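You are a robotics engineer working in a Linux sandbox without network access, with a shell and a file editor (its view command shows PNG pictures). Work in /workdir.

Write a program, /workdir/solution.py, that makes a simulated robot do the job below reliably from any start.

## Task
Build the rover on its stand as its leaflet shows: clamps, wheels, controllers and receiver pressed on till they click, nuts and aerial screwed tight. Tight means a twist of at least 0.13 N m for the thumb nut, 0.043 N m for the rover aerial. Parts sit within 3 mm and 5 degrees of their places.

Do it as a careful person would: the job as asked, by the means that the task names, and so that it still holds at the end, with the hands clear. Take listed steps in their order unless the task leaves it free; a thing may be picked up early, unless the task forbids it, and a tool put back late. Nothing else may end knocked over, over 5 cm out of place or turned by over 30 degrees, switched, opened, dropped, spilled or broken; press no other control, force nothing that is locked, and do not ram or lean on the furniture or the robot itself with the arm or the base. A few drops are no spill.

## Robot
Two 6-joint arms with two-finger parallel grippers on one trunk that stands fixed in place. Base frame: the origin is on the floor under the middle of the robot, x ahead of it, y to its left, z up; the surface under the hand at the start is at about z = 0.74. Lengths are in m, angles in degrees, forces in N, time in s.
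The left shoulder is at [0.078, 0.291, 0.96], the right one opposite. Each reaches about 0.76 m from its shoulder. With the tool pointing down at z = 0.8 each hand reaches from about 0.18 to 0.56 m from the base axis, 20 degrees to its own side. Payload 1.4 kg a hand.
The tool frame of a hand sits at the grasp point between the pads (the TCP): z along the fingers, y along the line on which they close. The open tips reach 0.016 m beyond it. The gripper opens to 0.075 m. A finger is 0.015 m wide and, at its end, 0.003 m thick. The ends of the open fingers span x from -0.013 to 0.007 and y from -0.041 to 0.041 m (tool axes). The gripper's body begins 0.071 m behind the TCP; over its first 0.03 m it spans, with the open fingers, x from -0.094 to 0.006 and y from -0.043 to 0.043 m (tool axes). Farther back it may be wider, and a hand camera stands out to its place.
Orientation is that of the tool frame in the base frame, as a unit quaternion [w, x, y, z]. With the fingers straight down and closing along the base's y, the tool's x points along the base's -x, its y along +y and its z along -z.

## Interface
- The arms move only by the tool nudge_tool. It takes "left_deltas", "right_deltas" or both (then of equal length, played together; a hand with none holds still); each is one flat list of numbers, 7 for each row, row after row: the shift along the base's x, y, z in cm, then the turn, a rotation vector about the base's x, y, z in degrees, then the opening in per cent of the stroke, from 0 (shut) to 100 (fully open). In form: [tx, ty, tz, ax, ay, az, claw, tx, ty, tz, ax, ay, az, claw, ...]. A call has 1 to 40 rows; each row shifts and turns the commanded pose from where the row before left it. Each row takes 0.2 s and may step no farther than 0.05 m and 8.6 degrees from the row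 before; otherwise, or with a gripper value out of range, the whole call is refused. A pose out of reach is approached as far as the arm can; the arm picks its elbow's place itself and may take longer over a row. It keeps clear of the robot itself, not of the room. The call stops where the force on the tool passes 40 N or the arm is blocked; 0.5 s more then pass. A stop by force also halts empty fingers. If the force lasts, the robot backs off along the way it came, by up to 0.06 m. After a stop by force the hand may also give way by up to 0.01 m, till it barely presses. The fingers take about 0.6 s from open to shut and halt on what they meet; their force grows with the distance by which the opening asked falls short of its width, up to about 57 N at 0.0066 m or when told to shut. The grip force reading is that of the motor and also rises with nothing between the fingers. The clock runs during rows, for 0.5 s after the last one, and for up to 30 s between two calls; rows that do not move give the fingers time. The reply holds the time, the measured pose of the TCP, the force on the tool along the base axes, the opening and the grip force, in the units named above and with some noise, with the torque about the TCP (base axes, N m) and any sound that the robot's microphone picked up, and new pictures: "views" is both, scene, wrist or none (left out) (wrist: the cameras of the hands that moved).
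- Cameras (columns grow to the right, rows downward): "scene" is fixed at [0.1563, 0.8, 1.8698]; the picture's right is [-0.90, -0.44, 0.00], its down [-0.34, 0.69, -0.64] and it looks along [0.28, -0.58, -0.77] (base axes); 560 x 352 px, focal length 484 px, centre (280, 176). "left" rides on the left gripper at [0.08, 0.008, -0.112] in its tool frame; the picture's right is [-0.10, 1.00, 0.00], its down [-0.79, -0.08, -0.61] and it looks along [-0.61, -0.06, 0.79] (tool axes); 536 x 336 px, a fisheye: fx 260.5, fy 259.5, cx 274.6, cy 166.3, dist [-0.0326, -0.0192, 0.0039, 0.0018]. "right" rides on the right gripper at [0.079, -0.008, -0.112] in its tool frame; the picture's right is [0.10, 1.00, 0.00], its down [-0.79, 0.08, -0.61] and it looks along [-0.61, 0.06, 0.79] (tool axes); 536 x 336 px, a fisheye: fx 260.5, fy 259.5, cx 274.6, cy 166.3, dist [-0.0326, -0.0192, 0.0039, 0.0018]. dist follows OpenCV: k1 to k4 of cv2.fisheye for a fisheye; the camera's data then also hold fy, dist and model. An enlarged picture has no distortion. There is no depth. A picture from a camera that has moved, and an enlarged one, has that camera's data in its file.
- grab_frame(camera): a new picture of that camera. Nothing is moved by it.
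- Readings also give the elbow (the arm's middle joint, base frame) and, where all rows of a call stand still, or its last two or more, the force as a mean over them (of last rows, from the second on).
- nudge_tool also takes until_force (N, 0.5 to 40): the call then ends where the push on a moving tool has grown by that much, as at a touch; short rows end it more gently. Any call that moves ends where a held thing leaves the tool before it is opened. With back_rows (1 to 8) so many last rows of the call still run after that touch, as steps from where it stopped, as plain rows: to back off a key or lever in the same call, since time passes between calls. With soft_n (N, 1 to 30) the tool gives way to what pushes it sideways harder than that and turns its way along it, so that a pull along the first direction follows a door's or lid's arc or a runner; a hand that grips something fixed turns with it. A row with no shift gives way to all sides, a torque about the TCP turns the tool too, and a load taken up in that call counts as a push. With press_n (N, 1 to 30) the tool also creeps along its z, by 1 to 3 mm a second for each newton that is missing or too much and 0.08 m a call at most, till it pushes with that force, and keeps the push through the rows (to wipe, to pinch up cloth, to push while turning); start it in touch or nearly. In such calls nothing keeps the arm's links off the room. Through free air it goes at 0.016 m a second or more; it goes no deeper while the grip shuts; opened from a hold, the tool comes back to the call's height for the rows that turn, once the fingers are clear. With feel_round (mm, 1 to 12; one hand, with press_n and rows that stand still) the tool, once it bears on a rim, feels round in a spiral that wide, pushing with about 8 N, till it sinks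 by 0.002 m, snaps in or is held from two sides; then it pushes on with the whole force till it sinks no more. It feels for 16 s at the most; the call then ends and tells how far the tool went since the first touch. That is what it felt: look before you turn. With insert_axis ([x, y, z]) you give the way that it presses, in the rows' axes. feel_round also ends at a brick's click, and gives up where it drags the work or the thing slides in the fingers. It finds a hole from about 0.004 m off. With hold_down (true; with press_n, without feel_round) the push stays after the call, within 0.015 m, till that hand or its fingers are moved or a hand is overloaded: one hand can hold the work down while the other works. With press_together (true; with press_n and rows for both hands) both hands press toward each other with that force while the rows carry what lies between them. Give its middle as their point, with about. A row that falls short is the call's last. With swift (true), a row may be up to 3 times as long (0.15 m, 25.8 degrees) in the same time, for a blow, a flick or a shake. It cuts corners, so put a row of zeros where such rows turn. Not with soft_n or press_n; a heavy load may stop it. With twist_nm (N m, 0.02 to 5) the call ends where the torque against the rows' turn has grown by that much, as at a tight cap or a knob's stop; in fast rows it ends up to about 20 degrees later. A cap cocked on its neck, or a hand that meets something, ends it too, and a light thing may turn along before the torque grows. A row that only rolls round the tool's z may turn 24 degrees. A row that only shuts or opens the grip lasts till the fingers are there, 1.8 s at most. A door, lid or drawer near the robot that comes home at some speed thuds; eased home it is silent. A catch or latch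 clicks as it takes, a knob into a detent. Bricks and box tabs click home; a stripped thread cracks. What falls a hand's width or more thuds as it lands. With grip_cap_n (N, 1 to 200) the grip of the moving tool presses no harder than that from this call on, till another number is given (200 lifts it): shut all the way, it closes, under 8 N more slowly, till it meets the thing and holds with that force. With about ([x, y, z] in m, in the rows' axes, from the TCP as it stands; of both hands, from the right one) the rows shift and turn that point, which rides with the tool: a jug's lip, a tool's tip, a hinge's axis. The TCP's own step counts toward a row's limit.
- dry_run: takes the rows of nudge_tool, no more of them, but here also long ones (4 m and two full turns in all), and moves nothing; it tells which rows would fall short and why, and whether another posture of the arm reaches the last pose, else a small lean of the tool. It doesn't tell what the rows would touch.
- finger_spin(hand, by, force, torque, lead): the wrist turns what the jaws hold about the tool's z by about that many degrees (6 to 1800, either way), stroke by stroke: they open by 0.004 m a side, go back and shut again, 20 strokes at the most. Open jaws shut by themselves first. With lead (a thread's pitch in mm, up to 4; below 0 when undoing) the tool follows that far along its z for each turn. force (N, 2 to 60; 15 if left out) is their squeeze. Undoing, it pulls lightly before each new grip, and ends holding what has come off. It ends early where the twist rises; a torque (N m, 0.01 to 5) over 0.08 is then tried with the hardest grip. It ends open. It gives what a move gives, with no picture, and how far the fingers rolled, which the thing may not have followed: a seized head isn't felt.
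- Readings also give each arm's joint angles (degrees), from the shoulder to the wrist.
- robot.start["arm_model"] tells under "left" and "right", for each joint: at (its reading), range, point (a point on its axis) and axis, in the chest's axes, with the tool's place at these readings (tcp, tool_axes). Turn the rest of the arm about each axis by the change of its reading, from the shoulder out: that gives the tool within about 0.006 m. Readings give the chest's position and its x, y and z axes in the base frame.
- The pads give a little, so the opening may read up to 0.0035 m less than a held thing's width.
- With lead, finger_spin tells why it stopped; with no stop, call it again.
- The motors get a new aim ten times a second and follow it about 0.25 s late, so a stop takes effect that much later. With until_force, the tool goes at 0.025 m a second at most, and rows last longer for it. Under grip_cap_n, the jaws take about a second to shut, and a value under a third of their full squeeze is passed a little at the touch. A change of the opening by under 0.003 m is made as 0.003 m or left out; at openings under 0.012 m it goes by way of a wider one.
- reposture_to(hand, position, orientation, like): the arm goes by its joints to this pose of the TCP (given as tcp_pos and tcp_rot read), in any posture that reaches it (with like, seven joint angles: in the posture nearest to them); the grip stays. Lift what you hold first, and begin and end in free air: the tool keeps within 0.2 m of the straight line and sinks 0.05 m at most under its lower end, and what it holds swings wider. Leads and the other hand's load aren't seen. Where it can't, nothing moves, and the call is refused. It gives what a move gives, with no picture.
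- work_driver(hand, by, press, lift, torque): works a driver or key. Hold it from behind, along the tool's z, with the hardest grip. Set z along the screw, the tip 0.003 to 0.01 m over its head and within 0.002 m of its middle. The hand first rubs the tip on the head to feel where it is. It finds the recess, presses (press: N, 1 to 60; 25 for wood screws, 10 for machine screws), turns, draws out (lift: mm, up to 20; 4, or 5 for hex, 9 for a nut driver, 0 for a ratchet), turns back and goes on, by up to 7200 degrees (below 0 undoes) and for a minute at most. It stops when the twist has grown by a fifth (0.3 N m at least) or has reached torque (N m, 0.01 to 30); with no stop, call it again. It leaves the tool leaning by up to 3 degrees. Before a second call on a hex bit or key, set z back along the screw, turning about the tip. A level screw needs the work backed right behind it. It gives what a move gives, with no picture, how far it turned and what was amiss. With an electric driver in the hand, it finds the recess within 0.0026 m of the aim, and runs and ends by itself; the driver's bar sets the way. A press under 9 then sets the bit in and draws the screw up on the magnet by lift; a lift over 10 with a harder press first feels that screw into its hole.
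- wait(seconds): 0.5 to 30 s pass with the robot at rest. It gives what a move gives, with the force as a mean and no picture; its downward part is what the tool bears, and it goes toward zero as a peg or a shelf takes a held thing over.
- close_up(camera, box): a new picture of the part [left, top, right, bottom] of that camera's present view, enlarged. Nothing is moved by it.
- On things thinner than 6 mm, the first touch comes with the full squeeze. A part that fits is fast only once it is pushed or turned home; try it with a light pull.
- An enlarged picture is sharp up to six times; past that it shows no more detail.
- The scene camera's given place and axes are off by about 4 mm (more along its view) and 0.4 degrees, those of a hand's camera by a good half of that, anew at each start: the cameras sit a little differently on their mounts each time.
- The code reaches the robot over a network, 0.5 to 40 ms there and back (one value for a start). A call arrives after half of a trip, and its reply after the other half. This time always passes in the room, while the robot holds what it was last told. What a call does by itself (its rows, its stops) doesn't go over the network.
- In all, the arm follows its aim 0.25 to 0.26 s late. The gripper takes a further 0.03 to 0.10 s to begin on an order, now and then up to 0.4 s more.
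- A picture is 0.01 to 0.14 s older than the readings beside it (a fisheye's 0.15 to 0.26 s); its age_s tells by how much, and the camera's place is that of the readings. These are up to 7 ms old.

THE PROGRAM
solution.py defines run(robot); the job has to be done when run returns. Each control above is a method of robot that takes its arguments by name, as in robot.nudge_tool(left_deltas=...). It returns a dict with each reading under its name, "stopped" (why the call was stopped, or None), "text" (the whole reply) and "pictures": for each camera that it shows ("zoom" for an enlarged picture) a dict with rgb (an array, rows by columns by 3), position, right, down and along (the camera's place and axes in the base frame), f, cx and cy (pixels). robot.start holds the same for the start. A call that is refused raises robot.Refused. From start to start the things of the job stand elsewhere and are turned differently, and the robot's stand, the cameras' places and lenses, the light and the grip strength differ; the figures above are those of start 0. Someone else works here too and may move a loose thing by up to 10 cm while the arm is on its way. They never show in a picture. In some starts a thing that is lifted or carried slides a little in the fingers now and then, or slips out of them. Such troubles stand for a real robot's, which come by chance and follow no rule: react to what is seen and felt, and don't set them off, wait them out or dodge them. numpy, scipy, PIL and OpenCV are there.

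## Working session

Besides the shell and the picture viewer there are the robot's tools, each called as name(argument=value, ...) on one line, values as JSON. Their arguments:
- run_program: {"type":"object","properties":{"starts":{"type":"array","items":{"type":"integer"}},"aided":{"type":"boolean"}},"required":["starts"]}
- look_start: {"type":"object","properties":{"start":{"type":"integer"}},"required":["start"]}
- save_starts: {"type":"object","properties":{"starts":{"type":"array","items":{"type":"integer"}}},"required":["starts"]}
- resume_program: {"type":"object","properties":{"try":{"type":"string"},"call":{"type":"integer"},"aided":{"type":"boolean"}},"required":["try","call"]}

Start 0 reads:
t: 0.0
left_tcp_pos: [0.2979, 0.1486, 0.9856]
left_tcp_rot: [-0.002, 0.001, 1.0, -0.002]
left_wrist_force: [0.4, -0.1, 0.5]
left_torque: [-0.01, -0.01, -0.01]
left_grip_width: 0.075
left_finger_force: 0.1
left_joint angles: [28.1, 10.5, 0.0, 91.8, 77.8, 89.8, 28.0]
left_elbow: [0.12, 0.268, 1.22]
right_tcp_pos: [0.2821, -0.4321, 0.9824]
right_tcp_rot: [0.0, 0.001, 1.0, -0.007]
right_wrist_force: [0.4, 0.1, -1.3]
right_torque: [-0.03, 0.0, -0.03]
right_grip_width: 0.075
right_finger_force: 0.1
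right_joint angles: [-26.0, 5.1, 0.0, 98.7, 75.9, 90.7, -26.0]
right_elbow: [0.0988, -0.3189, 1.223]
chest position: [-0.0, 0.0, 0.9599]
chest axes: [[1.0, 0.0, 0.0], [0.0, 1.0, 0.0], [0.0, 0.0, 1.0]]
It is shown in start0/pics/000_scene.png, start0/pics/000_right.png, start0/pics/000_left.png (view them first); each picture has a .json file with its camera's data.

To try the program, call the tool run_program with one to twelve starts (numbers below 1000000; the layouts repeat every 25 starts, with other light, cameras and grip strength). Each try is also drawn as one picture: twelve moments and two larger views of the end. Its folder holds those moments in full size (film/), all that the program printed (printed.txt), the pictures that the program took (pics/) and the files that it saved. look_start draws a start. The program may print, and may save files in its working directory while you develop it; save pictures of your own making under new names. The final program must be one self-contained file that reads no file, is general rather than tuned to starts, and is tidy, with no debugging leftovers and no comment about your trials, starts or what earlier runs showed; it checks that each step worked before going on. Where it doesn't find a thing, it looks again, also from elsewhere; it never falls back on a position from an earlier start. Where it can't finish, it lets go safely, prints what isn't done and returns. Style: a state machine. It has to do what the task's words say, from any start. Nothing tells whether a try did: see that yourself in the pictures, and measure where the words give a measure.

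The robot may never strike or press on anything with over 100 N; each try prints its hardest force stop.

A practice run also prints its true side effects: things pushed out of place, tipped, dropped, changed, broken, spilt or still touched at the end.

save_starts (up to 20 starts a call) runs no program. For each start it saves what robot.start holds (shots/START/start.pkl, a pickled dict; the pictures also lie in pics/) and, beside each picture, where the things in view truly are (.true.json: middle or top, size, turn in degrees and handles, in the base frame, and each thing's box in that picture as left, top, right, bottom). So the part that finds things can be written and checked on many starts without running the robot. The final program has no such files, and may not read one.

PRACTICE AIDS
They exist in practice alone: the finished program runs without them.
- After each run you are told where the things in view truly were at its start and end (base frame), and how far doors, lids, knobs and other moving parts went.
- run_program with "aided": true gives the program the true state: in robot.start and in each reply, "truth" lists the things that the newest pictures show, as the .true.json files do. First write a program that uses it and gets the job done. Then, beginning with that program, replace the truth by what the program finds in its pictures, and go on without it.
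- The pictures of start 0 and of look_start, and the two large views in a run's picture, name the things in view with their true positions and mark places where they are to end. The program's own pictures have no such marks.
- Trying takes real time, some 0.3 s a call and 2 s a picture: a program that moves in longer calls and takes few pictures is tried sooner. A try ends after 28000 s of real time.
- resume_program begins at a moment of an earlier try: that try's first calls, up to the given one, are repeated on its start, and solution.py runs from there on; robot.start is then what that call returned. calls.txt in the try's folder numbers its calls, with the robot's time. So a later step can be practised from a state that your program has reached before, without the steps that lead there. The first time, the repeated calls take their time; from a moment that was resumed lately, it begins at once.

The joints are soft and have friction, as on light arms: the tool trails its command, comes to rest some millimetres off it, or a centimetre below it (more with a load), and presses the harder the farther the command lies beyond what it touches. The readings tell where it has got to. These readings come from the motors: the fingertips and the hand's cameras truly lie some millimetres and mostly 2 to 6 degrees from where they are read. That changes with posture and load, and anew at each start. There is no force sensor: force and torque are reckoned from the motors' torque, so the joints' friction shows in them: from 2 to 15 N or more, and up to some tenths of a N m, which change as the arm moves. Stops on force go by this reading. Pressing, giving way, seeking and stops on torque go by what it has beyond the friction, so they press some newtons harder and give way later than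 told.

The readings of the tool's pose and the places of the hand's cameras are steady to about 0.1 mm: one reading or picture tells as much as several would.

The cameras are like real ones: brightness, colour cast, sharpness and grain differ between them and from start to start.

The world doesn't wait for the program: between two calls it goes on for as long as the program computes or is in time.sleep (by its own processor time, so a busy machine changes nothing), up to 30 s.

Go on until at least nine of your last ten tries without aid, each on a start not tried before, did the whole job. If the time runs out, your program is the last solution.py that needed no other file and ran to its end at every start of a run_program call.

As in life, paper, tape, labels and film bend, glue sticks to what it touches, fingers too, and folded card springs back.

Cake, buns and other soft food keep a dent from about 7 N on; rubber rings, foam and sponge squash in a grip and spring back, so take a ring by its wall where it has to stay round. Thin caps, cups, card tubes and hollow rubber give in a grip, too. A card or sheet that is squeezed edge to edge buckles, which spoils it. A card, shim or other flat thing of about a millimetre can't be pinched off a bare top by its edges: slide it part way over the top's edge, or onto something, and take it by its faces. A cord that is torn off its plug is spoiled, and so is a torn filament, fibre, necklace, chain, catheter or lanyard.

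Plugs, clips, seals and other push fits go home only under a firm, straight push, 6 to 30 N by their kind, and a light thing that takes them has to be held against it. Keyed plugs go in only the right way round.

```bash
cd /workdir; ls -laR . | head -50; cat start0/pics/*.json; nproc; free -g; python3 -c "import cv2, scipy, numpy; print(cv2.__version__, scipy.__version__, numpy.__version__)"
```

```text
.:
total 16
drwxr-xr-x  4 agent agent 4096 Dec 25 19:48 .
drwxr-xr-x 22 root  root  4096 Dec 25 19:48 ..
drwxr-xr-x  2 agent agent 4096 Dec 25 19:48 pics
drwxr-xr-x  3 agent agent 4096 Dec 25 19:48 start0

./pics:
total 8
drwxr-xr-x 2 agent agent 4096 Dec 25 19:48 .
drwxr-xr-x 4 agent agent 4096 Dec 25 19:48 ..

./start0:
total 12
drwxr-xr-x 3 agent agent 4096 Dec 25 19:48 .
drwxr-xr-x 4 agent agent 4096 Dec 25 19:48 ..
drwxr-xr-x 2 agent agent 4096 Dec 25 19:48 pics

./start0/pics:
total 816
drwxr-xr-x 2 agent agent   4096 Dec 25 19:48 .
drwxr-xr-x 3 agent agent   4096 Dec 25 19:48 ..
-rw-r--r-- 1 agent agent    272 Jan  1  1970 000_left.json
-rw-r--r-- 1 agent agent 247764 Jan  1  1970 000_left.png
-rw-r--r-- 1 agent agent    277 Jan  1  1970 000_right.json
-rw-r--r-- 1 agent agent 257452 Jan  1  1970 000_right.png
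-rw-r--r-- 1 agent agent    194 Jan  1  1970 000_scene.json
-rw-r--r-- 1 agent agent 304546 Jan  1  1970 000_scene.png
{"position": [0.219, 0.1565, 1.0979], "right": [0.1008, 0.9949, -0.0032], "down": [0.7885, -0.078, 0.61], "along": [0.6067, -0.064, -0.7924], "f": 260.5, "cx": 274.6, "cy": 166.3, "fy": 259.5, "dist": [-0.0326, -0.0192, 0.0039, 0.0018], "model": "fisheye", "age_s": 0.209}{"position": [0.2026, -0.4379, 1.0949], "right": [-0.0953, 0.9953, -0.0133], "down": [0.7875, 0.0836, 0.6107], "along": [0.6089, 0.0477, -0.7918], "f": 260.5, "cx": 274.6, "cy": 166.3, "fy": 259.5, "dist": [-0.0326, -0.0192, 0.0039, 0.0018], "model": "fisheye", "age_s": 0.198}{"position": [0.1563, 0.8, 1.8698], "right": [-0.8972, -0.4417, 0.0], "down": [-0.3386, 0.6878, -0.642], "along": [0.2836, -0.576, -0.7667], "f": 483.6, "cx": 280.0, "cy": 176.0, "age_s": 0.093}2
               total        used        free      shared  buff/cache   available
Mem:               3           0           3           0           0           3
Swap:              0           0           0
4.12.0 1.16.1 2.3.5
```

View /workdir/start0/pics/000_scene.png

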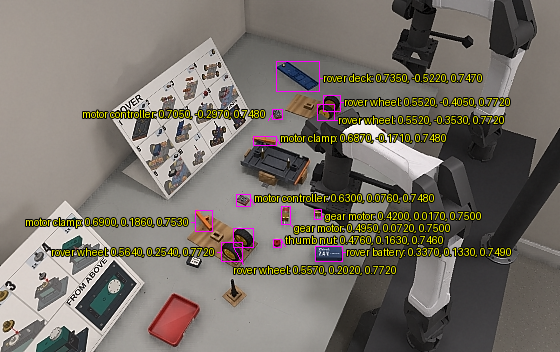

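View /workdir/start0/pics/000_right.png

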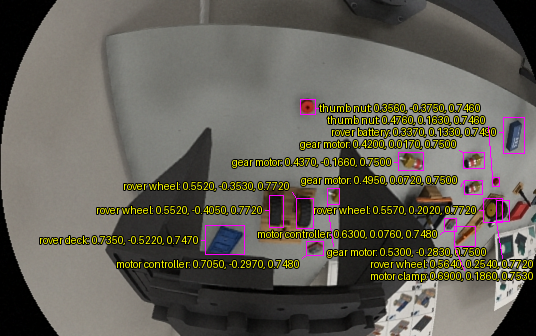

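View /workdir/start0/pics/000_left.png

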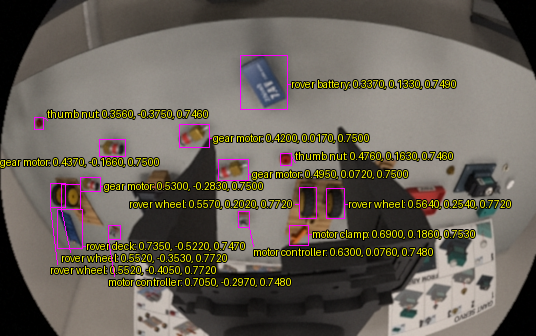

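save_starts(starts=[0,1,2,3,4,5,6,7,8,9,10,11])

```text
shots/0: start.pkl, pics/000_scene.true.json, pics/000_right.true.json, pics/000_left.true.json
shots/1: start.pkl, pics/000_scene.true.json, pics/000_right.true.json, pics/000_left.true.json
shots/2: start.pkl, pics/000_scene.true.json, pics/000_right.true.json, pics/000_left.true.json
shots/3: start.pkl, pics/000_scene.true.json, pics/000_right.true.json, pics/000_left.true.json
shots/4: start.pkl, pics/000_scene.true.json, pics/000_right.true.json, pics/000_left.true.json
shots/5: start.pkl, pics/000_scene.true.json, pics/000_right.true.json, pics/000_left.true.json
shots/6: start.pkl, pics/000_scene.true.json, pics/000_right.true.json, pics/000_left.true.json
shots/7: start.pkl, pics/000_scene.true.json, pics/000_right.true.json, pics/000_left.true.json
shots/8: start.pkl, pics/000_scene.true.json, pics/000_right.true.json, pics/000_left.true.json
shots/9: start.pkl, pics/000_scene.true.json, pics/000_right.true.json, pics/000_left.true.json
shots/10: start.pkl, pics/000_scene.true.json, pics/000_right.true.json, pics/000_left.true.json
shots/11: start.pkl, pics/000_scene.true.json, pics/000_right.true.json, pics/000_left.true.json
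```

look_start(start=1)

```text
t: 0.0
left_tcp_pos: [0.3452, 0.2552, 0.985]
left_tcp_rot: [-0.002, -0.001, 1.0, -0.002]
left_wrist_force: [-0.3, 0.9, 0.1]
left_torque: [0.0, 0.02, 0.0]
left_grip_width: 0.0751
left_finger_force: 0.1
left_joint angles: [7.6, 13.3, 0.0, 88.5, 78.3, 89.7, 7.7]
left_elbow: [0.14, 0.289, 1.217]
right_tcp_pos: [0.2871, -0.4255, 1.0048]
right_tcp_rot: [0.002, 0.0, 1.0, -0.006]
right_wrist_force: [-0.2, -0.2, 0.3]
right_torque: [-0.02, -0.02, 0.02]
right_grip_width: 0.0751
right_finger_force: 0.0
right_joint angles: [-24.5, 5.6, 0.0, 93.1, 80.9, 90.6, -24.5]
right_elbow: [0.101, -0.3189, 1.2232]
chest position: [-0.0, 0.0, 0.9601]
chest axes: [[1.0, 0.0, 0.0], [0.0, 1.0, 0.0], [0.0, 0.0, 1.0]]
pictures: runs/002_start1/pics/000_scene.png, runs/002_start1/pics/000_right.png, runs/002_start1/pics/000_left.png
```

```bash
cd /workdir; ls shots/0 shots/0/pics runs/*; cat shots/0/pics/000_scene.true.json; echo; python3 -c "
import pickle
d=pickle.load(open('shots/0/start.pkl','rb'))
for k,v in d.items():
    if k=='pictures':
        for c,p in v.items(): print(c,{a:(b if a!='rgb' else b.shape) for a,b in p.items()})
    else: print(k,v)
"
```

```text
runs/002_start1:
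pics

shots/0:
pics
start.pkl

shots/0/pics:
000_left.json
000_left.png
000_left.true.json
000_right.json
000_right.png
000_right.true.json
000_scene.json
000_scene.png
000_scene.true.json
{"time_s": 0.0, "things": [{"name": "gear motor", "centre": [0.42, 0.017, 0.75], "size": [0.02, 0.02, 0.057], "yaw": 115.0, "tilt": 90, "foot_top_z": [0.74, 0.76], "box": [314, 209, 321, 219]}, {"name": "gear motor", "centre": [0.437, -0.166, 0.75], "size": [0.02, 0.02, 0.057], "yaw": 77.0, "tilt": 90, "foot_top_z": [0.74, 0.76]}, {"name": "gear motor", "centre": [0.495, 0.072, 0.75], "size": [0.02, 0.02, 0.057], "yaw": 111.0, "tilt": 90, "foot_top_z": [0.74, 0.76], "box": [281, 206, 290, 224]}, {"name": "gear motor", "centre": [0.53, -0.283, 0.75], "size": [0.02, 0.02, 0.057], "yaw": 72.0, "tilt": 90, "foot_top_z": [0.74, 0.76]}, {"name": "rover battery", "centre": [0.337, 0.133, 0.749], "size": [0.035, 0.07, 0.019], "yaw": 116.0, "tilt": 0, "foot_top_z": [0.74, 0.759], "box": [315, 246, 342, 261]}, {"name": "rover deck", "centre": [0.735, -0.522, 0.747], "size": [0.052, 0.176, 0.015], "yaw": -112.0, "tilt": 0, "foot_top_z": [0.74, 0.755], "box": [276, 61, 319, 91]}, {"name": "rover wheel", "centre": [0.557, 0.202, 0.772], "size": [0.055, 0.055, 0.02], "yaw": 106.0, "tilt": 90, "foot_top_z": [0.745, 0.8], "box": [233, 228, 253, 247]}, {"name": "rover wheel", "centre": [0.552, -0.353, 0.772], "size": [0.055, 0.055, 0.02], "yaw": 105.0, "tilt": 90, "foot_top_z": [0.745, 0.8], "box": [317, 104, 334, 120]}, {"name": "rover wheel", "centre": [0.564, 0.254, 0.772], "size": [0.055, 0.055, 0.02], "yaw": 106.0, "tilt": 90, "foot_top_z": [0.745, 0.8], "box": [221, 242, 242, 261]}, {"name": "rover wheel", "centre": [0.552, -0.405, 0.772], "size": [0.055, 0.055, 0.02], "yaw": 105.0, "tilt": 90, "foot_top_z":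 [0.745, 0.8], "box": [323, 95, 340, 111]}, {"name": "motor clamp", "centre": [0.69, 0.186, 0.753], "size": [0.076, 0.016, 0.021], "yaw": 155.0, "tilt": 90, "foot_top_z": [0.745, 0.761], "box": [195, 210, 212, 231]}, {"name": "thumb nut", "centre": [0.476, 0.163, 0.746], "size": [0.02, 0.02, 0.013], "yaw": -152.0, "tilt": 0, "foot_top_z": [0.74, 0.753], "box": [273, 239, 281, 247]}, {"name": "motor clamp", "centre": [0.687, -0.171, 0.748], "size": [0.076, 0.016, 0.021], "yaw": -167.0, "tilt": 90, "foot_top_z": [0.74, 0.756], "box": [253, 136, 276, 145]}, {"name": "thumb nut", "centre": [0.356, -0.375, 0.746], "size": [0.02, 0.02, 0.013], "yaw": -65.0, "tilt": 0, "foot_top_z": [0.74, 0.753]}, {"name": "motor controller", "centre": [0.705, -0.297, 0.748], "size": [0.031, 0.022, 0.017], "yaw": -41.0, "tilt": 0, "foot_top_z": [0.74, 0.757], "box": [272, 109, 282, 119]}, {"name": "motor controller", "centre": [0.63, 0.076, 0.748], "size": [0.031, 0.022, 0.017], "yaw": 177.0, "tilt": 0, "foot_top_z": [0.74, 0.757], "box": [236, 194, 250, 206]}]}
stopped None
text t: 0.0
left_tcp_pos: [0.2979, 0.1486, 0.9856]
left_tcp_rot: [-0.002, 0.001, 1.0, -0.002]
left_wrist_force: [0.4, -0.1, 0.5]
left_torque: [-0.01, -0.01, -0.01]
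left_grip_width: 0.075
left_finger_force: 0.1
left_joint angles: [28.1, 10.5, 0.0, 91.8, 77.8, 89.8, 28.0]
left_elbow: [0.12, 0.268, 1.22]
right_tcp_pos: [0.2821, -0.4321, 0.9824]
right_tcp_rot: [0.0, 0.001, 1.0, -0.007]
right_wrist_force: [0.4, 0.1, -1.3]
right_torque: [-0.03, 0.0, -0.03]
right_grip_width: 0.075
right_finger_force: 0.1
right_joint angles: [-26.0, 5.1, 0.0, 98.7, 75.9, 90.7, -26.0]
right_elbow: [0.0988, -0.3189, 1.223]
chest position: [-0.0, 0.0, 0.9599]
chest axes: [[1.0, 0.0, 0.0], [0.0, 1.0, 0.0], [0.0, 0.0, 1.0]]
t 0.0
left_tcp_pos [0.2979, 0.1486, 0.9856]
left_tcp_rot [-0.002, 0.001, 1.0, -0.002]
left_wrist_force [0.4, -0.1, 0.5]
left_torque [-0.01, -0.01, -0.01]
left_grip_width 0.075
left_finger_force 0.1
left_joint angles [28.1, 10.5, 0.0, 91.8, 77.8, 89.8, 28.0]
left_elbow [0.12, 0.268, 1.22]
right_tcp_pos [0.2821, -0.4321, 0.9824]
right_tcp_rot [0.0, 0.001, 1.0, -0.007]
right_wrist_force [0.4, 0.1, -1.3]
right_torque [-0.03, 0.0, -0.03]
right_grip_width 0.075
right_finger_force 0.1
right_joint angles [-26.0, 5.1, 0.0, 98.7, 75.9, 90.7, -26.0]
right_elbow [0.0988, -0.3189, 1.223]
chest position [-0.0, 0.0, 0.9599]
chest axes [[1.0, 0.0, 0.0], [0.0, 1.0, 0.0], [0.0, 0.0, 1.0]]
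scene {'position': array([0.1563, 0.8   , 1.8698]), 'right': array([-0.8972, -0.4417,  0.    ]), 'down': array([-0.3386,  0.6878, -0.642 ]), 'along': array([ 0.2836, -0.576 , -0.7667]), 'f': 483.6, 'cx': 280.0, 'cy': 176.0, 'age_s': 0.093, 'rgb': (352, 560, 3)}
right {'position': array([ 0.2026, -0.4379,  1.0949]), 'right': array([-0.0953,  0.9953, -0.0133]), 'down': array([0.7875, 0.0836, 0.6107]), 'along': array([ 0.6089,  0.0477, -0.7918]), 'f': 260.5, 'cx': 274.6, 'cy': 166.3, 'fy': 259.5, 'dist': array([-0.0326, -0.0192,  0.0039,  0.0018]), 'model': 'fisheye', 'age_s': 0.198, 'rgb': (336, 536, 3)}
left {'position': array([0.219 , 0.1565, 1.0979]), 'right': array([ 0.1008,  0.9949, -0.0032]), 'down': array([ 0.7885, -0.078 ,  0.61  ]), 'along': array([ 0.6067, -0.064 , -0.7924]), 'f': 260.5, 'cx': 274.6, 'cy': 166.3, 'fy': 259.5, 'dist': array([-0.0326, -0.0192,  0.0039,  0.0018]), 'model': 'fisheye', 'age_s': 0.209, 'rgb': (336, 536, 3)}
arm_model {'left': {'at': [28.12, 10.55, 0.0, 91.79, 77.76, 89.76, 28.0], 'range': [[-148.0, 173.0], [-88.0, 118.0], [0.0, 0.0], [2.0, 175.0], [-88.0, 88.0], [2.0, 178.0], [-118.0, 118.0]], 'point': [[0.06, 0.3, -0.0409], [0.0776, 0.2906, 0.0], [0.0776, 0.2906, 0.0], [0.1202, 0.2678, 0.2595], [0.3426, 0.1489, 0.2658], [0.3774, 0.1304, 0.1918], [0.3424, 0.1489, 0.1565]], 'axis': [[0.0, 0.0, -1.0], [0.4713, 0.882, 0.0], [0.0, 0.0, 0.0], [0.4713, 0.882, 0.0], [0.4713, 0.882, 0.0], [0.882, -0.4713, -0.0017], [0.0034, 0.0029, 1.0]], 'slides': [False, False, False, False, False, False, False], 'tcp': [0.298, 0.1486, 0.0257], 'tool_axes': [[-1.0, 0.0021, 0.0034], [0.0021, 1.0, -0.0029], [-0.0034, -0.0029, -1.0]]}, 'right': {'at': [-26.0, 5.1, 0.0, 98.71, 75.89, 90.73, -25.95], 'range': [[-148.0, 173.0], [-88.0, 118.0], [0.0, 0.0], [2.0, 175.0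], [-88.0, 88.0], [2.0, 178.0], [-118.0, 118.0]], 'point': [[0.06, -0.3, -0.0409], [0.078, -0.3087, 0.0], [0.078, -0.3087, 0.0], [0.0991, -0.319, 0.263], [0.3258, -0.4296, 0.2627], [0.3616, -0.4471, 0.1889], [0.3261, -0.4303, 0.1534]], 'axis': [[0.0, 0.0, 1.0], [0.4384, 0.8988, 0.0], [0.0, 0.0, 0.0], [0.4384, 0.8988, 0.0], [0.4384, 0.8988, 0.0], [-0.8987, 0.4384, -0.0053], [-0.0008, -0.0137, -0.9999]], 'slides': [False, False, False, False, False, False, False], 'tcp': [0.282, -0.4321, 0.0225], 'tool_axes': [[-1.0, 0.0009, 0.0008], [0.0009, 0.9999, -0.0137], [-0.0008, -0.0137, -0.9999]]}}
```

View /workdir/runs/002_start1/pics/000_scene.png

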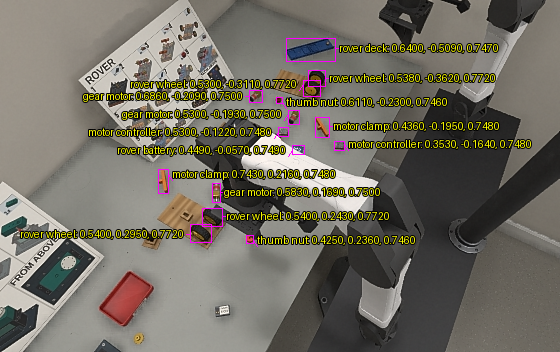

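```bash
cd /workdir; cat > solution.py <<'EOF'
import numpy as np
from PIL import Image
def run(robot):
    def z(name, cam, box):
        r = robot.close_up(camera=cam, box=box)
        p = r['pictures']['zoom']
        print(name, p['rgb'].shape, {k:v for k,v in p.items() if k!='rgb'})
        Image.fromarray(p['rgb']).save(name+'.png')
        return r
    print([m for m in dir(robot) if not m.startswith('_')])
    print(robot.start.get('truth'))
    r = z('leaf', 'scene', [105,30,255,205])
    print(r['text'], r.keys())
    z('leaf_a', 'scene', [110,70,203,128])
    z('leaf_b', 'scene', [160,35,253,93])
    z('leaf_c', 'scene', [125,120,218,178])
    z('leaf_d', 'scene', [170,85,263,143])
    z('chassis', 'scene', [230,135,323,193])
    z('rack', 'scene', [175,205,268,263])
    z('rack2', 'scene', [260,55,353,125])
    z('other', 'scene', [0,190,150,352])
EOF
```

```text
(no output)
```

run_program(starts=[0], aided=true)

```text
start 0: the program ran to its end; ended at 1 s after 9 calls; force stops 0; side effects: none; picture: runs/003_start0/film.png
truly, at the start (base frame, m): gear motor middle [0.42, 0.017, 0.75], turned 115.0 degrees; gear motor middle [0.437, -0.166, 0.75], turned 77.0 degrees; gear motor middle [0.495, 0.072, 0.75], turned 111.0 degrees; gear motor middle [0.53, -0.283, 0.75], turned 72.0 degrees; rover battery middle [0.337, 0.133, 0.749], turned 116.0 degrees; rover deck middle [0.735, -0.522, 0.747], turned -112.0 degrees; rover wheel middle [0.557, 0.202, 0.772], turned 106.0 degrees; rover wheel middle [0.552, -0.353, 0.772], turned 105.0 degrees; rover wheel middle [0.564, 0.254, 0.772], turned 106.0 degrees; rover wheel middle [0.552, -0.405, 0.772], turned 105.0 degrees; motor clamp middle [0.69, 0.186, 0.753], turned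 155.0 degrees; thumb nut middle [0.476, 0.163, 0.746], turned -152.0 degrees; motor clamp middle [0.687, -0.171, 0.748], turned -167.0 degrees; thumb nut middle [0.356, -0.375, 0.746], turned -65.0 degrees; motor controller middle [0.705, -0.297, 0.748], turned -41.0 degrees; motor controller middle [0.63, 0.076, 0.748], turned 177.0 degrees
truly, at the end (base frame, m): gear motor middle [0.42, 0.017, 0.75], turned 115.0 degrees; gear motor middle [0.437, -0.166, 0.75], turned 77.0 degrees; gear motor middle [0.495, 0.072, 0.75], turned 111.0 degrees; gear motor middle [0.53, -0.283, 0.75], turned 72.0 degrees; rover battery middle [0.337, 0.133, 0.749], turned 116.0 degrees; rover deck middle [0.735, -0.522, 0.747], turned -112.0 degrees; rover wheel middle [0.557, 0.202, 0.772], turned 106.0 degrees; rover wheel middle [0.552, -0.353, 0.772], turned 105.0 degrees; rover wheel middle [0.564, 0.254, 0.772], turned 106.0 degrees; rover wheel middle [0.552, -0.405, 0.772], turned 105.0 degrees; motor clamp middle [0.69, 0.186, 0.753], turned 155.0 degrees; thumb nut middle [0.476, 0.163, 0.746], turned -152.0 degrees; motor clamp middle [0.687, -0.171, 0.748], turned -167.0 degrees; thumb nut middle [0.356, -0.375, 0.746], turned -65.0 degrees; motor controller middle [0.705, -0.297, 0.748], turned -41.0 degrees; motor controller middle [0.63, 0.076, 0.748], turned 177.0 degrees
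yaw': 177.0, 'tilt': 0, 'foot_top_z': [0.74, 0.757]}]
leaf (352, 560, 3) {'position': array([0.1563, 0.8   , 1.8698]), 'right': array([-0.8972, -0.4417,  0.    ]), 'down': array([-0.3386,  0.6878, -0.642 ]), 'along': array([ 0.2836, -0.576 , -0.7667]), 'f': 972.6, 'cx': 481.1, 'cy': 293.7, 'age_s': 0.11}
2.01 times; it has an f, cx and cy of its own dict_keys(['stopped', 'text', '2.01 times; it has an f, cx and cy of its own', 'truth', 'pictures'])
leaf_a (352, 560, 3) {'position': array([0.1563, 0.8   , 1.8698]), 'right': array([-0.8972, -0.4417,  0.    ]), 'down': array([-0.3386,  0.6878, -0.642 ]), 'along': array([ 0.2836, -0.576 , -0.7667]), 'f': 2911.7, 'cx': 1023.7, 'cy': 639.7, 'age_s': 0.082}
leaf_b (352, 560, 3) {'position': array([0.1563, 0.8   , 1.8698]), 'right': array([-0.8972, -0.4417,  0.    ]), 'down': array([-0.3386,  0.6878, -0.642 ]), 'along': array([ 0.2836, -0.576 , -0.7667]), 'f': 2911.7, 'cx': 722.6, 'cy': 850.4, 'age_s': 0.108}
leaf_c (352, 560, 3) {'position': array([0.1563, 0.8   , 1.8698]), 'right': array([-0.8972, -0.4417,  0.    ]), 'down': array([-0.3386,  0.6878, -0.642 ]), 'along': array([ 0.2836, -0.576 , -0.7667]), 'f': 2911.7, 'cx': 933.3, 'cy': 338.6, 'age_s': 0.081}
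leaf_d (352, 560, 3) {'position': array([0.1563, 0.8   , 1.8698]), 'right': array([-0.8972, -0.4417,  0.    ]), 'down': array([-0.3386,  0.6878, -0.642 ]), 'along': array([ 0.2836, -0.576 , -0.7667]), 'f': 2911.7, 'cx': 662.4, 'cy': 549.3, 'age_s': 0.097}
chassis (352, 560, 3) {'position': array([0.1563, 0.8   , 1.8698]), 'right': array([-0.8972, -0.4417,  0.    ]), 'down': array([-0.3386,  0.6878, -0.642 ]), 'along': array([ 0.2836, -0.576 , -0.7667]), 'f': 2911.7, 'cx': 301.1, 'cy': 248.3, 'age_s': 0.093}
rack (352, 560, 3) {'position': array([0.1563, 0.8   , 1.8698]), 'right': array([-0.8972, -0.4417,  0.    ]), 'down': array([-0.3386,  0.6878, -0.642 ]), 'along': array([ 0.2836, -0.576 , -0.7667]), 'f': 2911.7, 'cx': 632.3, 'cy': -173.2, 'age_s': 0.096}
rack2 (352, 560, 3) {'position': array([0.1563, 0.8   , 1.8698]), 'right': array([-0.8972, -0.4417,  0.    ]), 'down': array([-0.3386,  0.6878, -0.642 ]), 'along': array([ 0.2836, -0.576 , -0.7667]), 'f': 2431.6, 'cx': 146.7, 'cy': 608.5, 'age_s': 0.098}
other (352, 560, 3) {'position': array([0.1563, 0.8   , 1.8698]), 'right': array([-0.8972, -0.4417,  0.    ]), 'down': array([-0.3386,  0.6878, -0.642 ]), 'along': array([ 0.2836, -0.576 , -0.7667]), 'f': 1050.7, 'cx': 608.4, 'cy': -30.4, 'age_s': 0.091}
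```

```bash
cd /workdir; ls -R runs/003_start0; head -c 1200 runs/003_start0/printed.txt; cat runs/003_start0/calls.txt; cd runs/003_start0; python3 -c "
from PIL import Image
import glob,os
def f(n):
    return Image.open([p for p in glob.glob('**/'+n+'.png',recursive=True)][0])
im=Image.new('RGB',(1120,704))
for i,n in enumerate(['leaf_a','leaf_b','leaf_c','leaf_d']): im.paste(f(n),((i%2)*560,(i//2)*352))
im.save('/tmp/a.png')
im=Image.new('RGB',(1120,704))
for i,n in enumerate(['chassis','rack','rack2','leaf']): im.paste(f(n),((i%2)*560,(i//2)*352))
im.save('/tmp/b.png')
"
```

```text
runs/003_start0:
calls.txt
chassis.png
film
film.png
leaf.png
leaf_a.png
leaf_b.png
leaf_c.png
leaf_d.png
other.png
pics
printed.txt
rack.png
rack2.png
solution.py

runs/003_start0/film:
00_0s.png
01_0s.png
02_0s.png
03_0s.png
04_0s.png
05_0s.png
06_1s.png
07_1s.png
08_1s.png
09_1s.png
10_1s.png
11_1s.png

runs/003_start0/pics:
000_left.json
000_left.png
000_right.json
000_right.png
000_scene.json
000_scene.png
001_zoom.json
001_zoom.png
002_zoom.json
002_zoom.png
003_zoom.json
003_zoom.png
004_zoom.json
004_zoom.png
005_zoom.json
005_zoom.png
006_zoom.json
006_zoom.png
007_zoom.json
007_zoom.png
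008_zoom.json
008_zoom.png
009_zoom.json
009_zoom.png
['Refused', 'start']
[{'name': 'gear motor', 'centre': [0.42, 0.017, 0.75], 'size': [0.02, 0.02, 0.057], 'yaw': 115.0, 'tilt': 90, 'foot_top_z': [0.74, 0.76]}, {'name': 'gear motor', 'centre': [0.437, -0.166, 0.75], 'size': [0.02, 0.02, 0.057], 'yaw': 77.0, 'tilt': 90, 'foot_top_z': [0.74, 0.76]}, {'name': 'gear motor', 'centre': [0.495, 0.072, 0.75], 'size': [0.02, 0.02, 0.057], 'yaw': 111.0, 'tilt': 90, 'foot_top_z': [0.74, 0.76]}, {'name': 'gear motor', 'centre': [0.53, -0.283, 0.75], 'size': [0.02, 0.02, 0.057], 'yaw': 72.0, 'tilt': 90, 'foot_top_z': [0.74, 0.76]}, {'name': 'rover battery', 'centre': [0.337, 0.133, 0.749], 'size': [0.035, 0.07, 0.019], 'yaw': 116.0, 'tilt': 0, 'foot_top_z': [0.74, 0.759]}, {'name': 'rover deck', 'centre': [0.735, -0.522, 0.747], 'size': [0.052, 0.176, 0.015], 'yaw': -112.0, 'tilt': 0, 'foot_top_z': [0.74, 0.755]}, {'name': 'rover wheel', 'centre': [0.557, 0.202, 0.772], 'size': [0.055, 0.055, 0.02], 'yaw': 106.0, 'tilt': 90, 'foot_top_z': [0.745, 0.8]}, {'name': 'rover wheel', 'centre': [0.552, -0.353, 0.772], 'size': [0.055, 0.055, 0.02], 'yaw': 105.0, 'tilt': 90, 'foot_top_z': [0.745, 0.8]}, {'name': 'rover wheel', 'centre': [0.564, 0.254, 0.1 0.1 s close_up
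2 0.2 s close_up
3 0.3 s close_up
4 0.5 s close_up
5 0.6 s close_up
6 0.8 s close_up
7 0.9 s close_up
8 1.1 s close_up
9 1.3 s close_up
```

View /tmp/a.png

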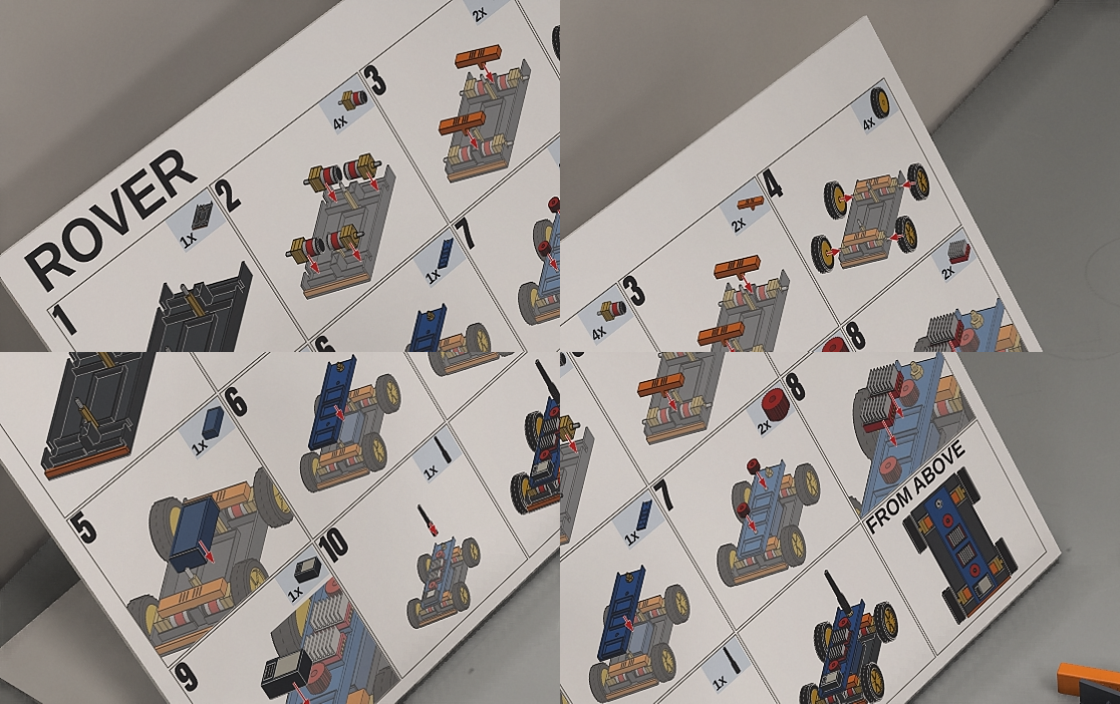

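View /tmp/b.png

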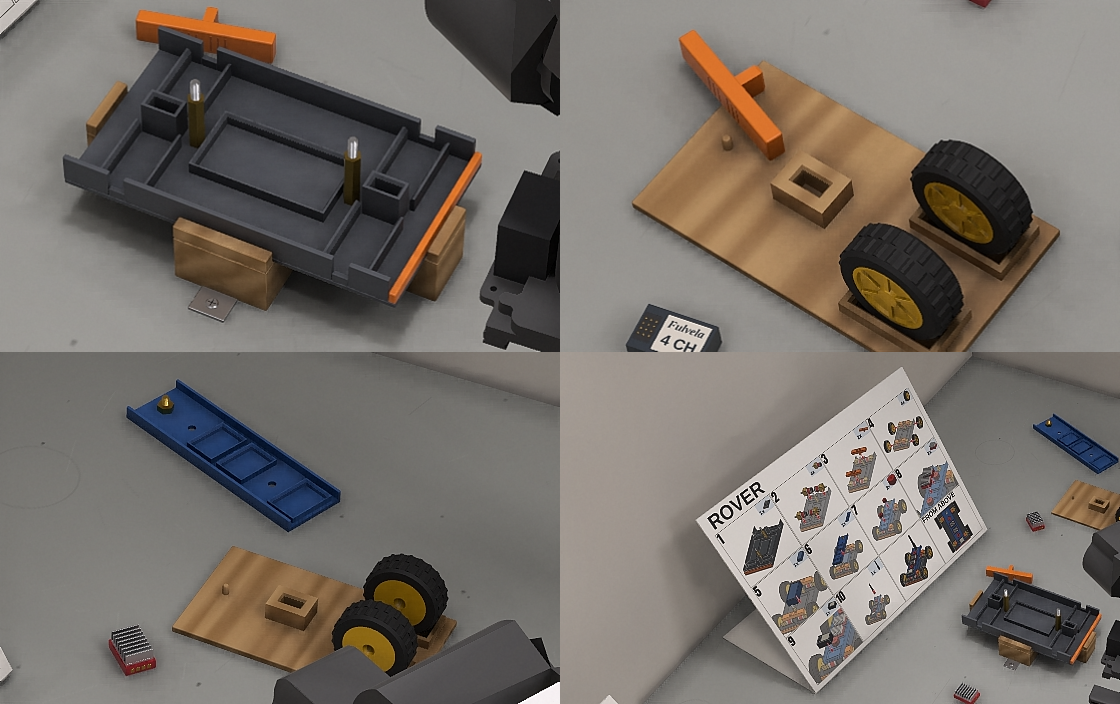

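```bash
cd /workdir; python3 -c "
import json
for s in range(12):
    d=json.load(open(f'shots/{s}/pics/000_scene.true.json'))
    print(s, '; '.join('%s(%.2f,%.2f,%.3f|%d,%d)'%(t['name'].split()[-1][:5],*t['centre'],t['yaw'],t['tilt']) for t in d['things']))
from PIL import Image
im=Image.new('RGB',(560*3,352*2))
for i in range(6): im.paste(Image.open(f'shots/{i+2}/pics/000_scene.png'),((i%3)*560,(i//3)*352))
im.save('/tmp/a.png')
"
```

```text
0 motor(0.42,0.02,0.750|115,90); motor(0.44,-0.17,0.750|77,90); motor(0.49,0.07,0.750|111,90); motor(0.53,-0.28,0.750|72,90); batte(0.34,0.13,0.749|116,0); deck(0.73,-0.52,0.747|-112,0); wheel(0.56,0.20,0.772|106,90); wheel(0.55,-0.35,0.772|105,90); wheel(0.56,0.25,0.772|106,90); wheel(0.55,-0.41,0.772|105,90); clamp(0.69,0.19,0.753|155,90); nut(0.48,0.16,0.746|-152,0); clamp(0.69,-0.17,0.748|-167,90); nut(0.36,-0.38,0.746|-65,0); contr(0.70,-0.30,0.748|-41,0); contr(0.63,0.08,0.748|177,0)
1 motor(0.47,0.07,0.750|119,90); motor(0.53,-0.19,0.750|94,90); motor(0.58,0.17,0.750|126,90); motor(0.69,-0.21,0.750|80,90); batte(0.45,-0.06,0.749|16,0); deck(0.64,-0.51,0.747|143,0); wheel(0.54,0.24,0.772|113,90); wheel(0.53,-0.31,0.772|115,90); wheel(0.54,0.29,0.772|113,90); wheel(0.54,-0.36,0.772|115,90); clamp(0.74,0.22,0.748|-43,90); nut(0.42,0.24,0.746|87,0); clamp(0.44,-0.20,0.748|-36,90); nut(0.61,-0.23,0.746|81,0); contr(0.53,-0.12,0.748|26,0); contr(0.35,-0.16,0.748|24,0)
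2 motor(0.48,0.09,0.750|60,90); motor(0.46,-0.25,0.750|81,90); motor(0.53,0.10,0.750|98,90); motor(0.63,-0.22,0.750|100,90); batte(0.47,-0.02,0.749|60,0); deck(0.74,-0.52,0.747|-142,0); wheel(0.51,0.19,0.772|112,90); wheel(0.53,-0.33,0.772|106,90); wheel(0.52,0.24,0.772|112,90); wheel(0.53,-0.38,0.772|106,90); clamp(0.33,0.21,0.748|-106,90); nut(0.46,0.42,0.746|83,0); clamp(0.54,-0.23,0.748|136,90); nut(0.42,-0.40,0.746|-178,0); contr(0.67,0.10,0.748|136,0); contr(0.71,-0.28,0.748|-32,0)
3 motor(0.35,0.10,0.750|85,90); motor(0.39,-0.13,0.750|82,90); motor(0.53,0.20,0.750|92,90); motor(0.47,-0.15,0.750|60,90); batte(0.44,-0.05,0.749|-179,0); deck(0.49,-0.45,0.747|-154,0); wheel(0.62,0.20,0.772|136,90); wheel(0.48,-0.23,0.772|104,90); wheel(0.60,0.24,0.772|136,90); wheel(0.48,-0.28,0.772|104,90); clamp(0.44,0.22,0.748|-145,90); nut(0.41,0.04,0.746|41,0); clamp(0.58,-0.24,0.753|98,90); nut(0.67,-0.32,0.746|86,0); contr(0.64,-0.14,0.748|145,0); contr(0.48,0.12,0.748|-38,0)
4 motor(0.42,0.12,0.750|88,90); motor(0.57,-0.16,0.750|83,90); motor(0.52,0.16,0.750|107,90); motor(0.51,-0.17,0.750|63,90); batte(0.62,0.16,0.749|60,0); deck(0.58,-0.39,0.747|-97,0); wheel(0.51,0.29,0.772|116,90); wheel(0.49,-0.26,0.772|105,90); wheel(0.50,0.34,0.772|116,90); wheel(0.49,-0.31,0.772|105,90); clamp(0.72,0.42,0.748|-152,90); nut(0.36,0.35,0.746|-83,0); clamp(0.32,-0.20,0.748|87,90); nut(0.56,-0.51,0.746|-117,0); contr(0.37,-0.35,0.748|104,0); contr(0.66,-0.18,0.748|118,0)
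5 motor(0.46,-0.03,0.750|87,90); motor(0.35,-0.23,0.750|117,90); motor(0.52,0.00,0.750|75,90); motor(0.57,-0.37,0.750|120,90); batte(0.39,-0.07,0.749|-159,0); deck(0.43,-0.66,0.747|-30,0); wheel(0.48,0.08,0.772|111,90); wheel(0.54,-0.44,0.772|97,90); wheel(0.48,0.14,0.772|111,90); wheel(0.53,-0.49,0.772|97,90); clamp(0.67,0.10,0.748|-85,90); nut(0.58,-0.05,0.746|51,0); clamp(0.66,-0.32,0.748|-163,90); nut(0.46,-0.33,0.746|85,0); contr(0.45,-0.50,0.748|-179,0); contr(0.59,-0.27,0.748|-103,0)
6 motor(0.35,-0.11,0.750|74,90); motor(0.47,-0.30,0.750|98,90); motor(0.46,-0.05,0.750|127,90); motor(0.57,-0.36,0.750|84,90); batte(0.35,0.23,0.749|137,0); deck(0.63,-0.61,0.747|-95,0); wheel(0.49,0.09,0.772|113,90); wheel(0.55,-0.45,0.772|101,90); wheel(0.49,0.14,0.772|113,90); wheel(0.54,-0.50,0.772|101,90); clamp(0.58,-0.07,0.748|-179,90); nut(0.52,0.01,0.746|-119,0); clamp(0.67,-0.23,0.748|107,90); nut(0.30,-0.38,0.746|132,0); contr(0.40,-0.42,0.748|4,0); contr(0.40,-0.28,0.748|135,0)
7 motor(0.31,-0.03,0.750|72,90); motor(0.29,-0.30,0.750|124,90); motor(0.43,-0.01,0.750|112,90); motor(0.45,-0.35,0.750|92,90); batte(0.50,-0.27,0.749|90,0); deck(0.48,-0.65,0.747|-74,0); wheel(0.48,0.08,0.772|117,90); wheel(0.50,-0.49,0.772|130,90); wheel(0.47,0.14,0.772|117,90); wheel(0.52,-0.54,0.772|130,90); clamp(0.66,0.22,0.748|-39,90); nut(0.55,0.26,0.746|97,0); clamp(0.35,-0.39,0.748|-75,90); nut(0.54,-0.34,0.746|-42,0); contr(0.42,-0.28,0.748|-155,0); contr(0.51,-0.05,0.748|70,0)
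8 motor(0.52,0.03,0.750|62,90); motor(0.52,-0.30,0.750|94,90); motor(0.67,0.03,0.750|120,90); motor(0.57,-0.27,0.750|111,90); batte(0.69,-0.28,0.749|83,0); deck(0.45,-0.57,0.747|51,0); wheel(0.56,0.16,0.772|115,90); wheel(0.55,-0.39,0.772|108,90); wheel(0.56,0.21,0.772|115,90); wheel(0.55,-0.44,0.772|108,90); clamp(0.41,-0.12,0.748|1,90); nut(0.35,0.20,0.746|-54,0); clamp(0.43,-0.30,0.748|177,90); nut(0.42,-0.39,0.746|-179,0); contr(0.48,-0.21,0.748|143,0); contr(0.73,-0.10,0.748|-59,0)
9 motor(0.51,0.07,0.750|104,90); motor(0.64,-0.30,0.750|53,90); motor(0.61,0.00,0.750|63,90); motor(0.55,-0.25,0.750|113,90); batte(0.74,-0.04,0.749|-6,0); deck(0.49,-0.52,0.747|-88,0); wheel(0.52,0.14,0.772|111,90); wheel(0.53,-0.37,0.772|104,90); wheel(0.52,0.19,0.772|111,90); wheel(0.53,-0.43,0.772|104,90); clamp(0.43,0.20,0.748|-91,90); nut(0.49,0.27,0.746|-95,0); clamp(0.44,-0.31,0.748|61,90); nut(0.57,-0.60,0.746|-49,0); contr(0.73,0.07,0.748|-112,0); contr(0.46,-0.11,0.748|112,0)
10 motor(0.35,-0.01,0.750|67,90); motor(0.60,-0.20,0.750|88,90); motor(0.61,0.10,0.750|127,90); motor(0.51,-0.23,0.750|62,90); batte(0.76,0.19,0.749|-165,0); deck(0.55,-0.53,0.747|-79,0); wheel(0.51,0.18,0.772|122,90); wheel(0.42,-0.38,0.772|100,90); wheel(0.50,0.23,0.772|122,90); wheel(0.42,-0.43,0.772|100,90); clamp(0.31,0.20,0.748|-114,90); nut(0.46,0.33,0.746|162,0); clamp(0.68,-0.15,0.748|-105,90); nut(0.58,-0.29,0.746|167,0); contr(0.39,-0.14,0.748|-58,0); contr(0.45,-0.18,0.748|114,0)
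11 motor(0.58,-0.00,0.750|106,90); motor(0.37,-0.25,0.750|102,90); motor(0.52,0.02,0.750|91,90); motor(0.47,-0.35,0.750|106,90); batte(0.38,-0.02,0.749|36,0); deck(0.62,-0.67,0.747|-138,0); wheel(0.51,0.09,0.772|123,90); wheel(0.48,-0.43,0.772|109,90); wheel(0.50,0.14,0.772|123,90); wheel(0.49,-0.49,0.772|109,90); clamp(0.41,0.21,0.748|-147,90); nut(0.48,-0.08,0.746|48,0); clamp(0.59,-0.31,0.748|-68,90); nut(0.66,-0.46,0.746|170,0); contr(0.43,-0.24,0.748|119,0); contr(0.32,-0.42,0.748|-145,0)
```

View /tmp/a.png

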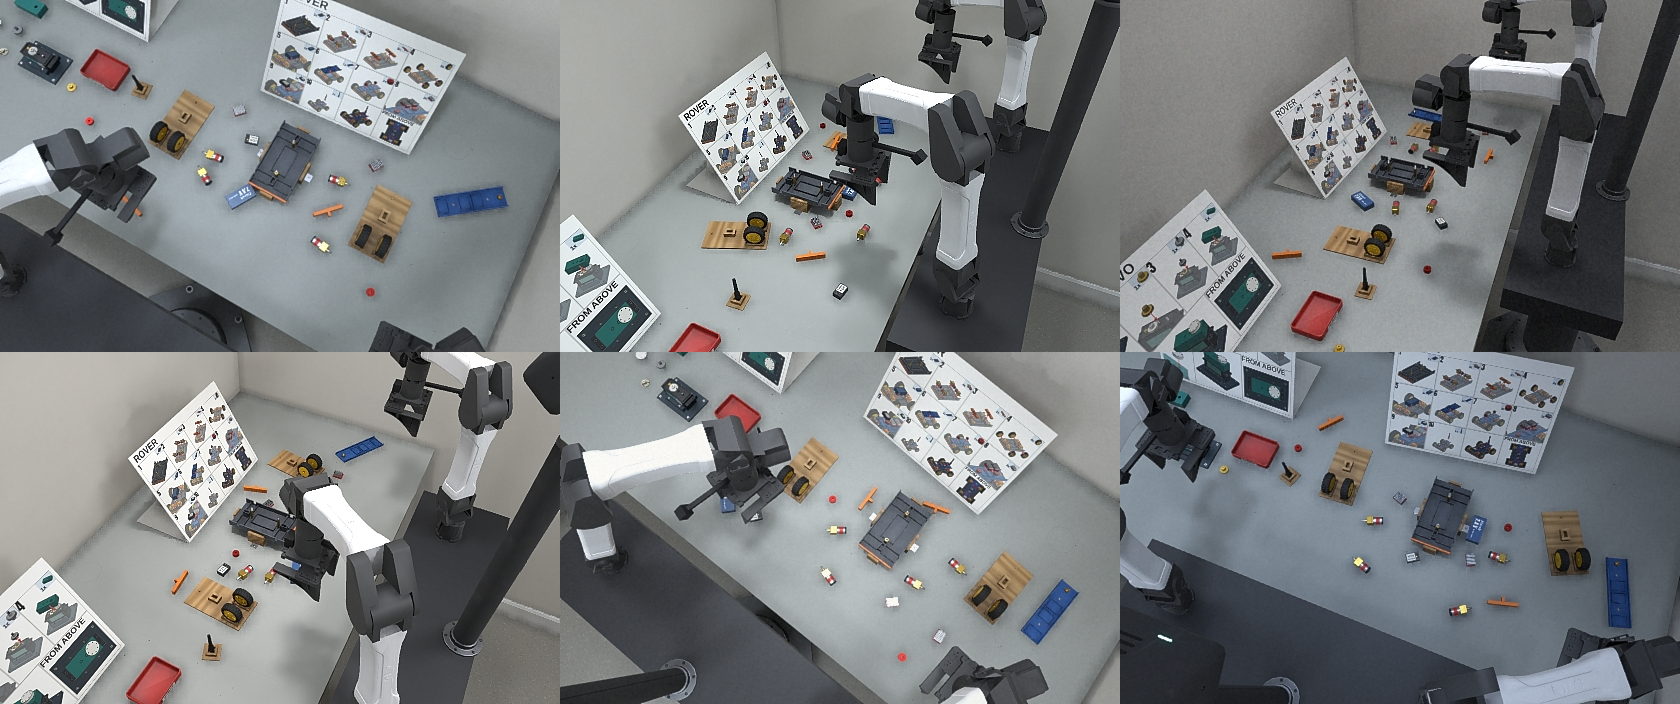

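```bash
cd /workdir; cat > /tmp/c.py <<'EOF'
import pickle, numpy as np, cv2
np.set_printoptions(precision=3,suppress=True)
from PIL import Image
out=[]
for s in range(12):
    d=pickle.load(open(f'shots/{s}/start.pkl','rb'))
    p=d['pictures']['scene']
    print(s,p['position'],p['along'],p['f'],'L',d['left_tcp_pos'],'R',d['right_tcp_pos'],d['chest position'], d['pictures']['left']['f'],d['pictures']['right']['f'])
    # ortho
    xs=np.arange(0.95,0.15,-0.003); ys=np.arange(0.75,-0.8,-0.003)
    X,Y=np.meshgrid(xs,ys,indexing='ij')
    P=np.stack([X,Y,np.full_like(X,0.76)],-1)-p['position']
    z=P@p['along']; u=P@p['right']/z*p['f']+p['cx']; v=P@p['down']/z*p['f']+p['cy']
    im=cv2.remap(p['rgb'],u.astype('f4'),v.astype('f4'),cv2.INTER_LINEAR)
    for sy in (0.3,-0.3):
        for r in (0.49,0.555):
            cv2.circle(im,(int((0.75-sy)/0.003),int((0.95-0.06)/0.003)),int(r/0.003),(255,255,0),1)
    cv2.putText(im,str(s),(5,20),0,0.7,(255,0,0),2)
    out.append(im)
im=np.vstack([np.hstack(out[i:i+3]) for i in range(0,12,3)])
Image.fromarray(im).save('/tmp/a.png')
EOF
python3 /tmp/c.py
```

```text
0 [0.156 0.8   1.87 ] [ 0.284 -0.576 -0.767] 483.6 L [0.2979, 0.1486, 0.9856] R [0.2821, -0.4321, 0.9824] [-0.0, 0.0, 0.9599] 260.5 260.5
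1 [0.172 0.512 1.688] [ 0.26  -0.441 -0.859] 371.0 L [0.3452, 0.2552, 0.985] R [0.2871, -0.4255, 1.0048] [-0.0, 0.0, 0.9601] 260.5 260.5
2 [ 0.275 -0.24   1.915] [ 0.233  0.127 -0.964] 483.6 L [0.2947, 0.153, 0.9846] R [0.2652, -0.4626, 0.9838] [-0.0001, 0.0001, 0.9601] 260.5 260.5
3 [0.032 0.934 1.709] [ 0.315 -0.689 -0.653] 483.6 L [0.2919, 0.1619, 0.9855] R [0.2806, -0.4344, 0.9824] [-0.0001, 0.0001, 0.9598] 260.5 260.5
4 [0.126 1.143 1.674] [ 0.287 -0.744 -0.603] 483.6 L [0.2998, 0.2551, 1.009] R [0.2888, -0.416, 0.9824] [0.0001, 0.0, 0.96] 260.5 260.5
5 [0.086 0.672 1.832] [ 0.3   -0.592 -0.748] 483.6 L [0.2611, 0.0821, 0.9857] R [0.237, -0.489, 1.0262] [-0.0001, 0.0, 0.96] 260.5 260.5
6 [ 0.231 -0.225  1.918] [ 0.192  0.15  -0.97 ] 453.5 L [0.3177, 0.1026, 0.9856] R [0.2627, -0.4645, 0.9846] [0.0001, 0.0, 0.9599] 260.5 260.5
7 [ 0.063 -0.225  1.906] [ 0.297  0.117 -0.948] 472.8 L [0.3043, 0.3893, 0.9817] R [0.1955, -0.5174, 0.987] [0.0001, 0.0, 0.9601] 260.5 260.5
8 [0.262 0.563 1.704] [ 0.201 -0.574 -0.794] 440.6 L [0.2694, 0.4503, 0.983] R [0.2531, -0.4745, 1.029] [-0.0, 0.0, 0.9599] 260.5 260.5
9 [0.013 0.491 1.974] [ 0.34  -0.414 -0.845] 483.6 L [0.3079, 0.1272, 0.9857] R [0.2669, -0.4588, 0.9845] [0.0002, 0.0002, 0.9601] 260.5 260.5
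10 [ 0.235 -0.292  1.863] [ 0.254  0.244 -0.936] 368.4 L [0.2934, 0.1627, 1.0063] R [0.2745, -0.4424, 0.9809] [0.0, 0.0, 0.9598] 260.5 260.5
11 [0.142 0.613 1.99 ] [ 0.238 -0.487 -0.841] 483.6 L [0.3177, 0.1035, 0.9854] R [0.2586, -0.4685, 0.9828] [-0.0, -0.0, 0.9599] 260.5 260.5
```

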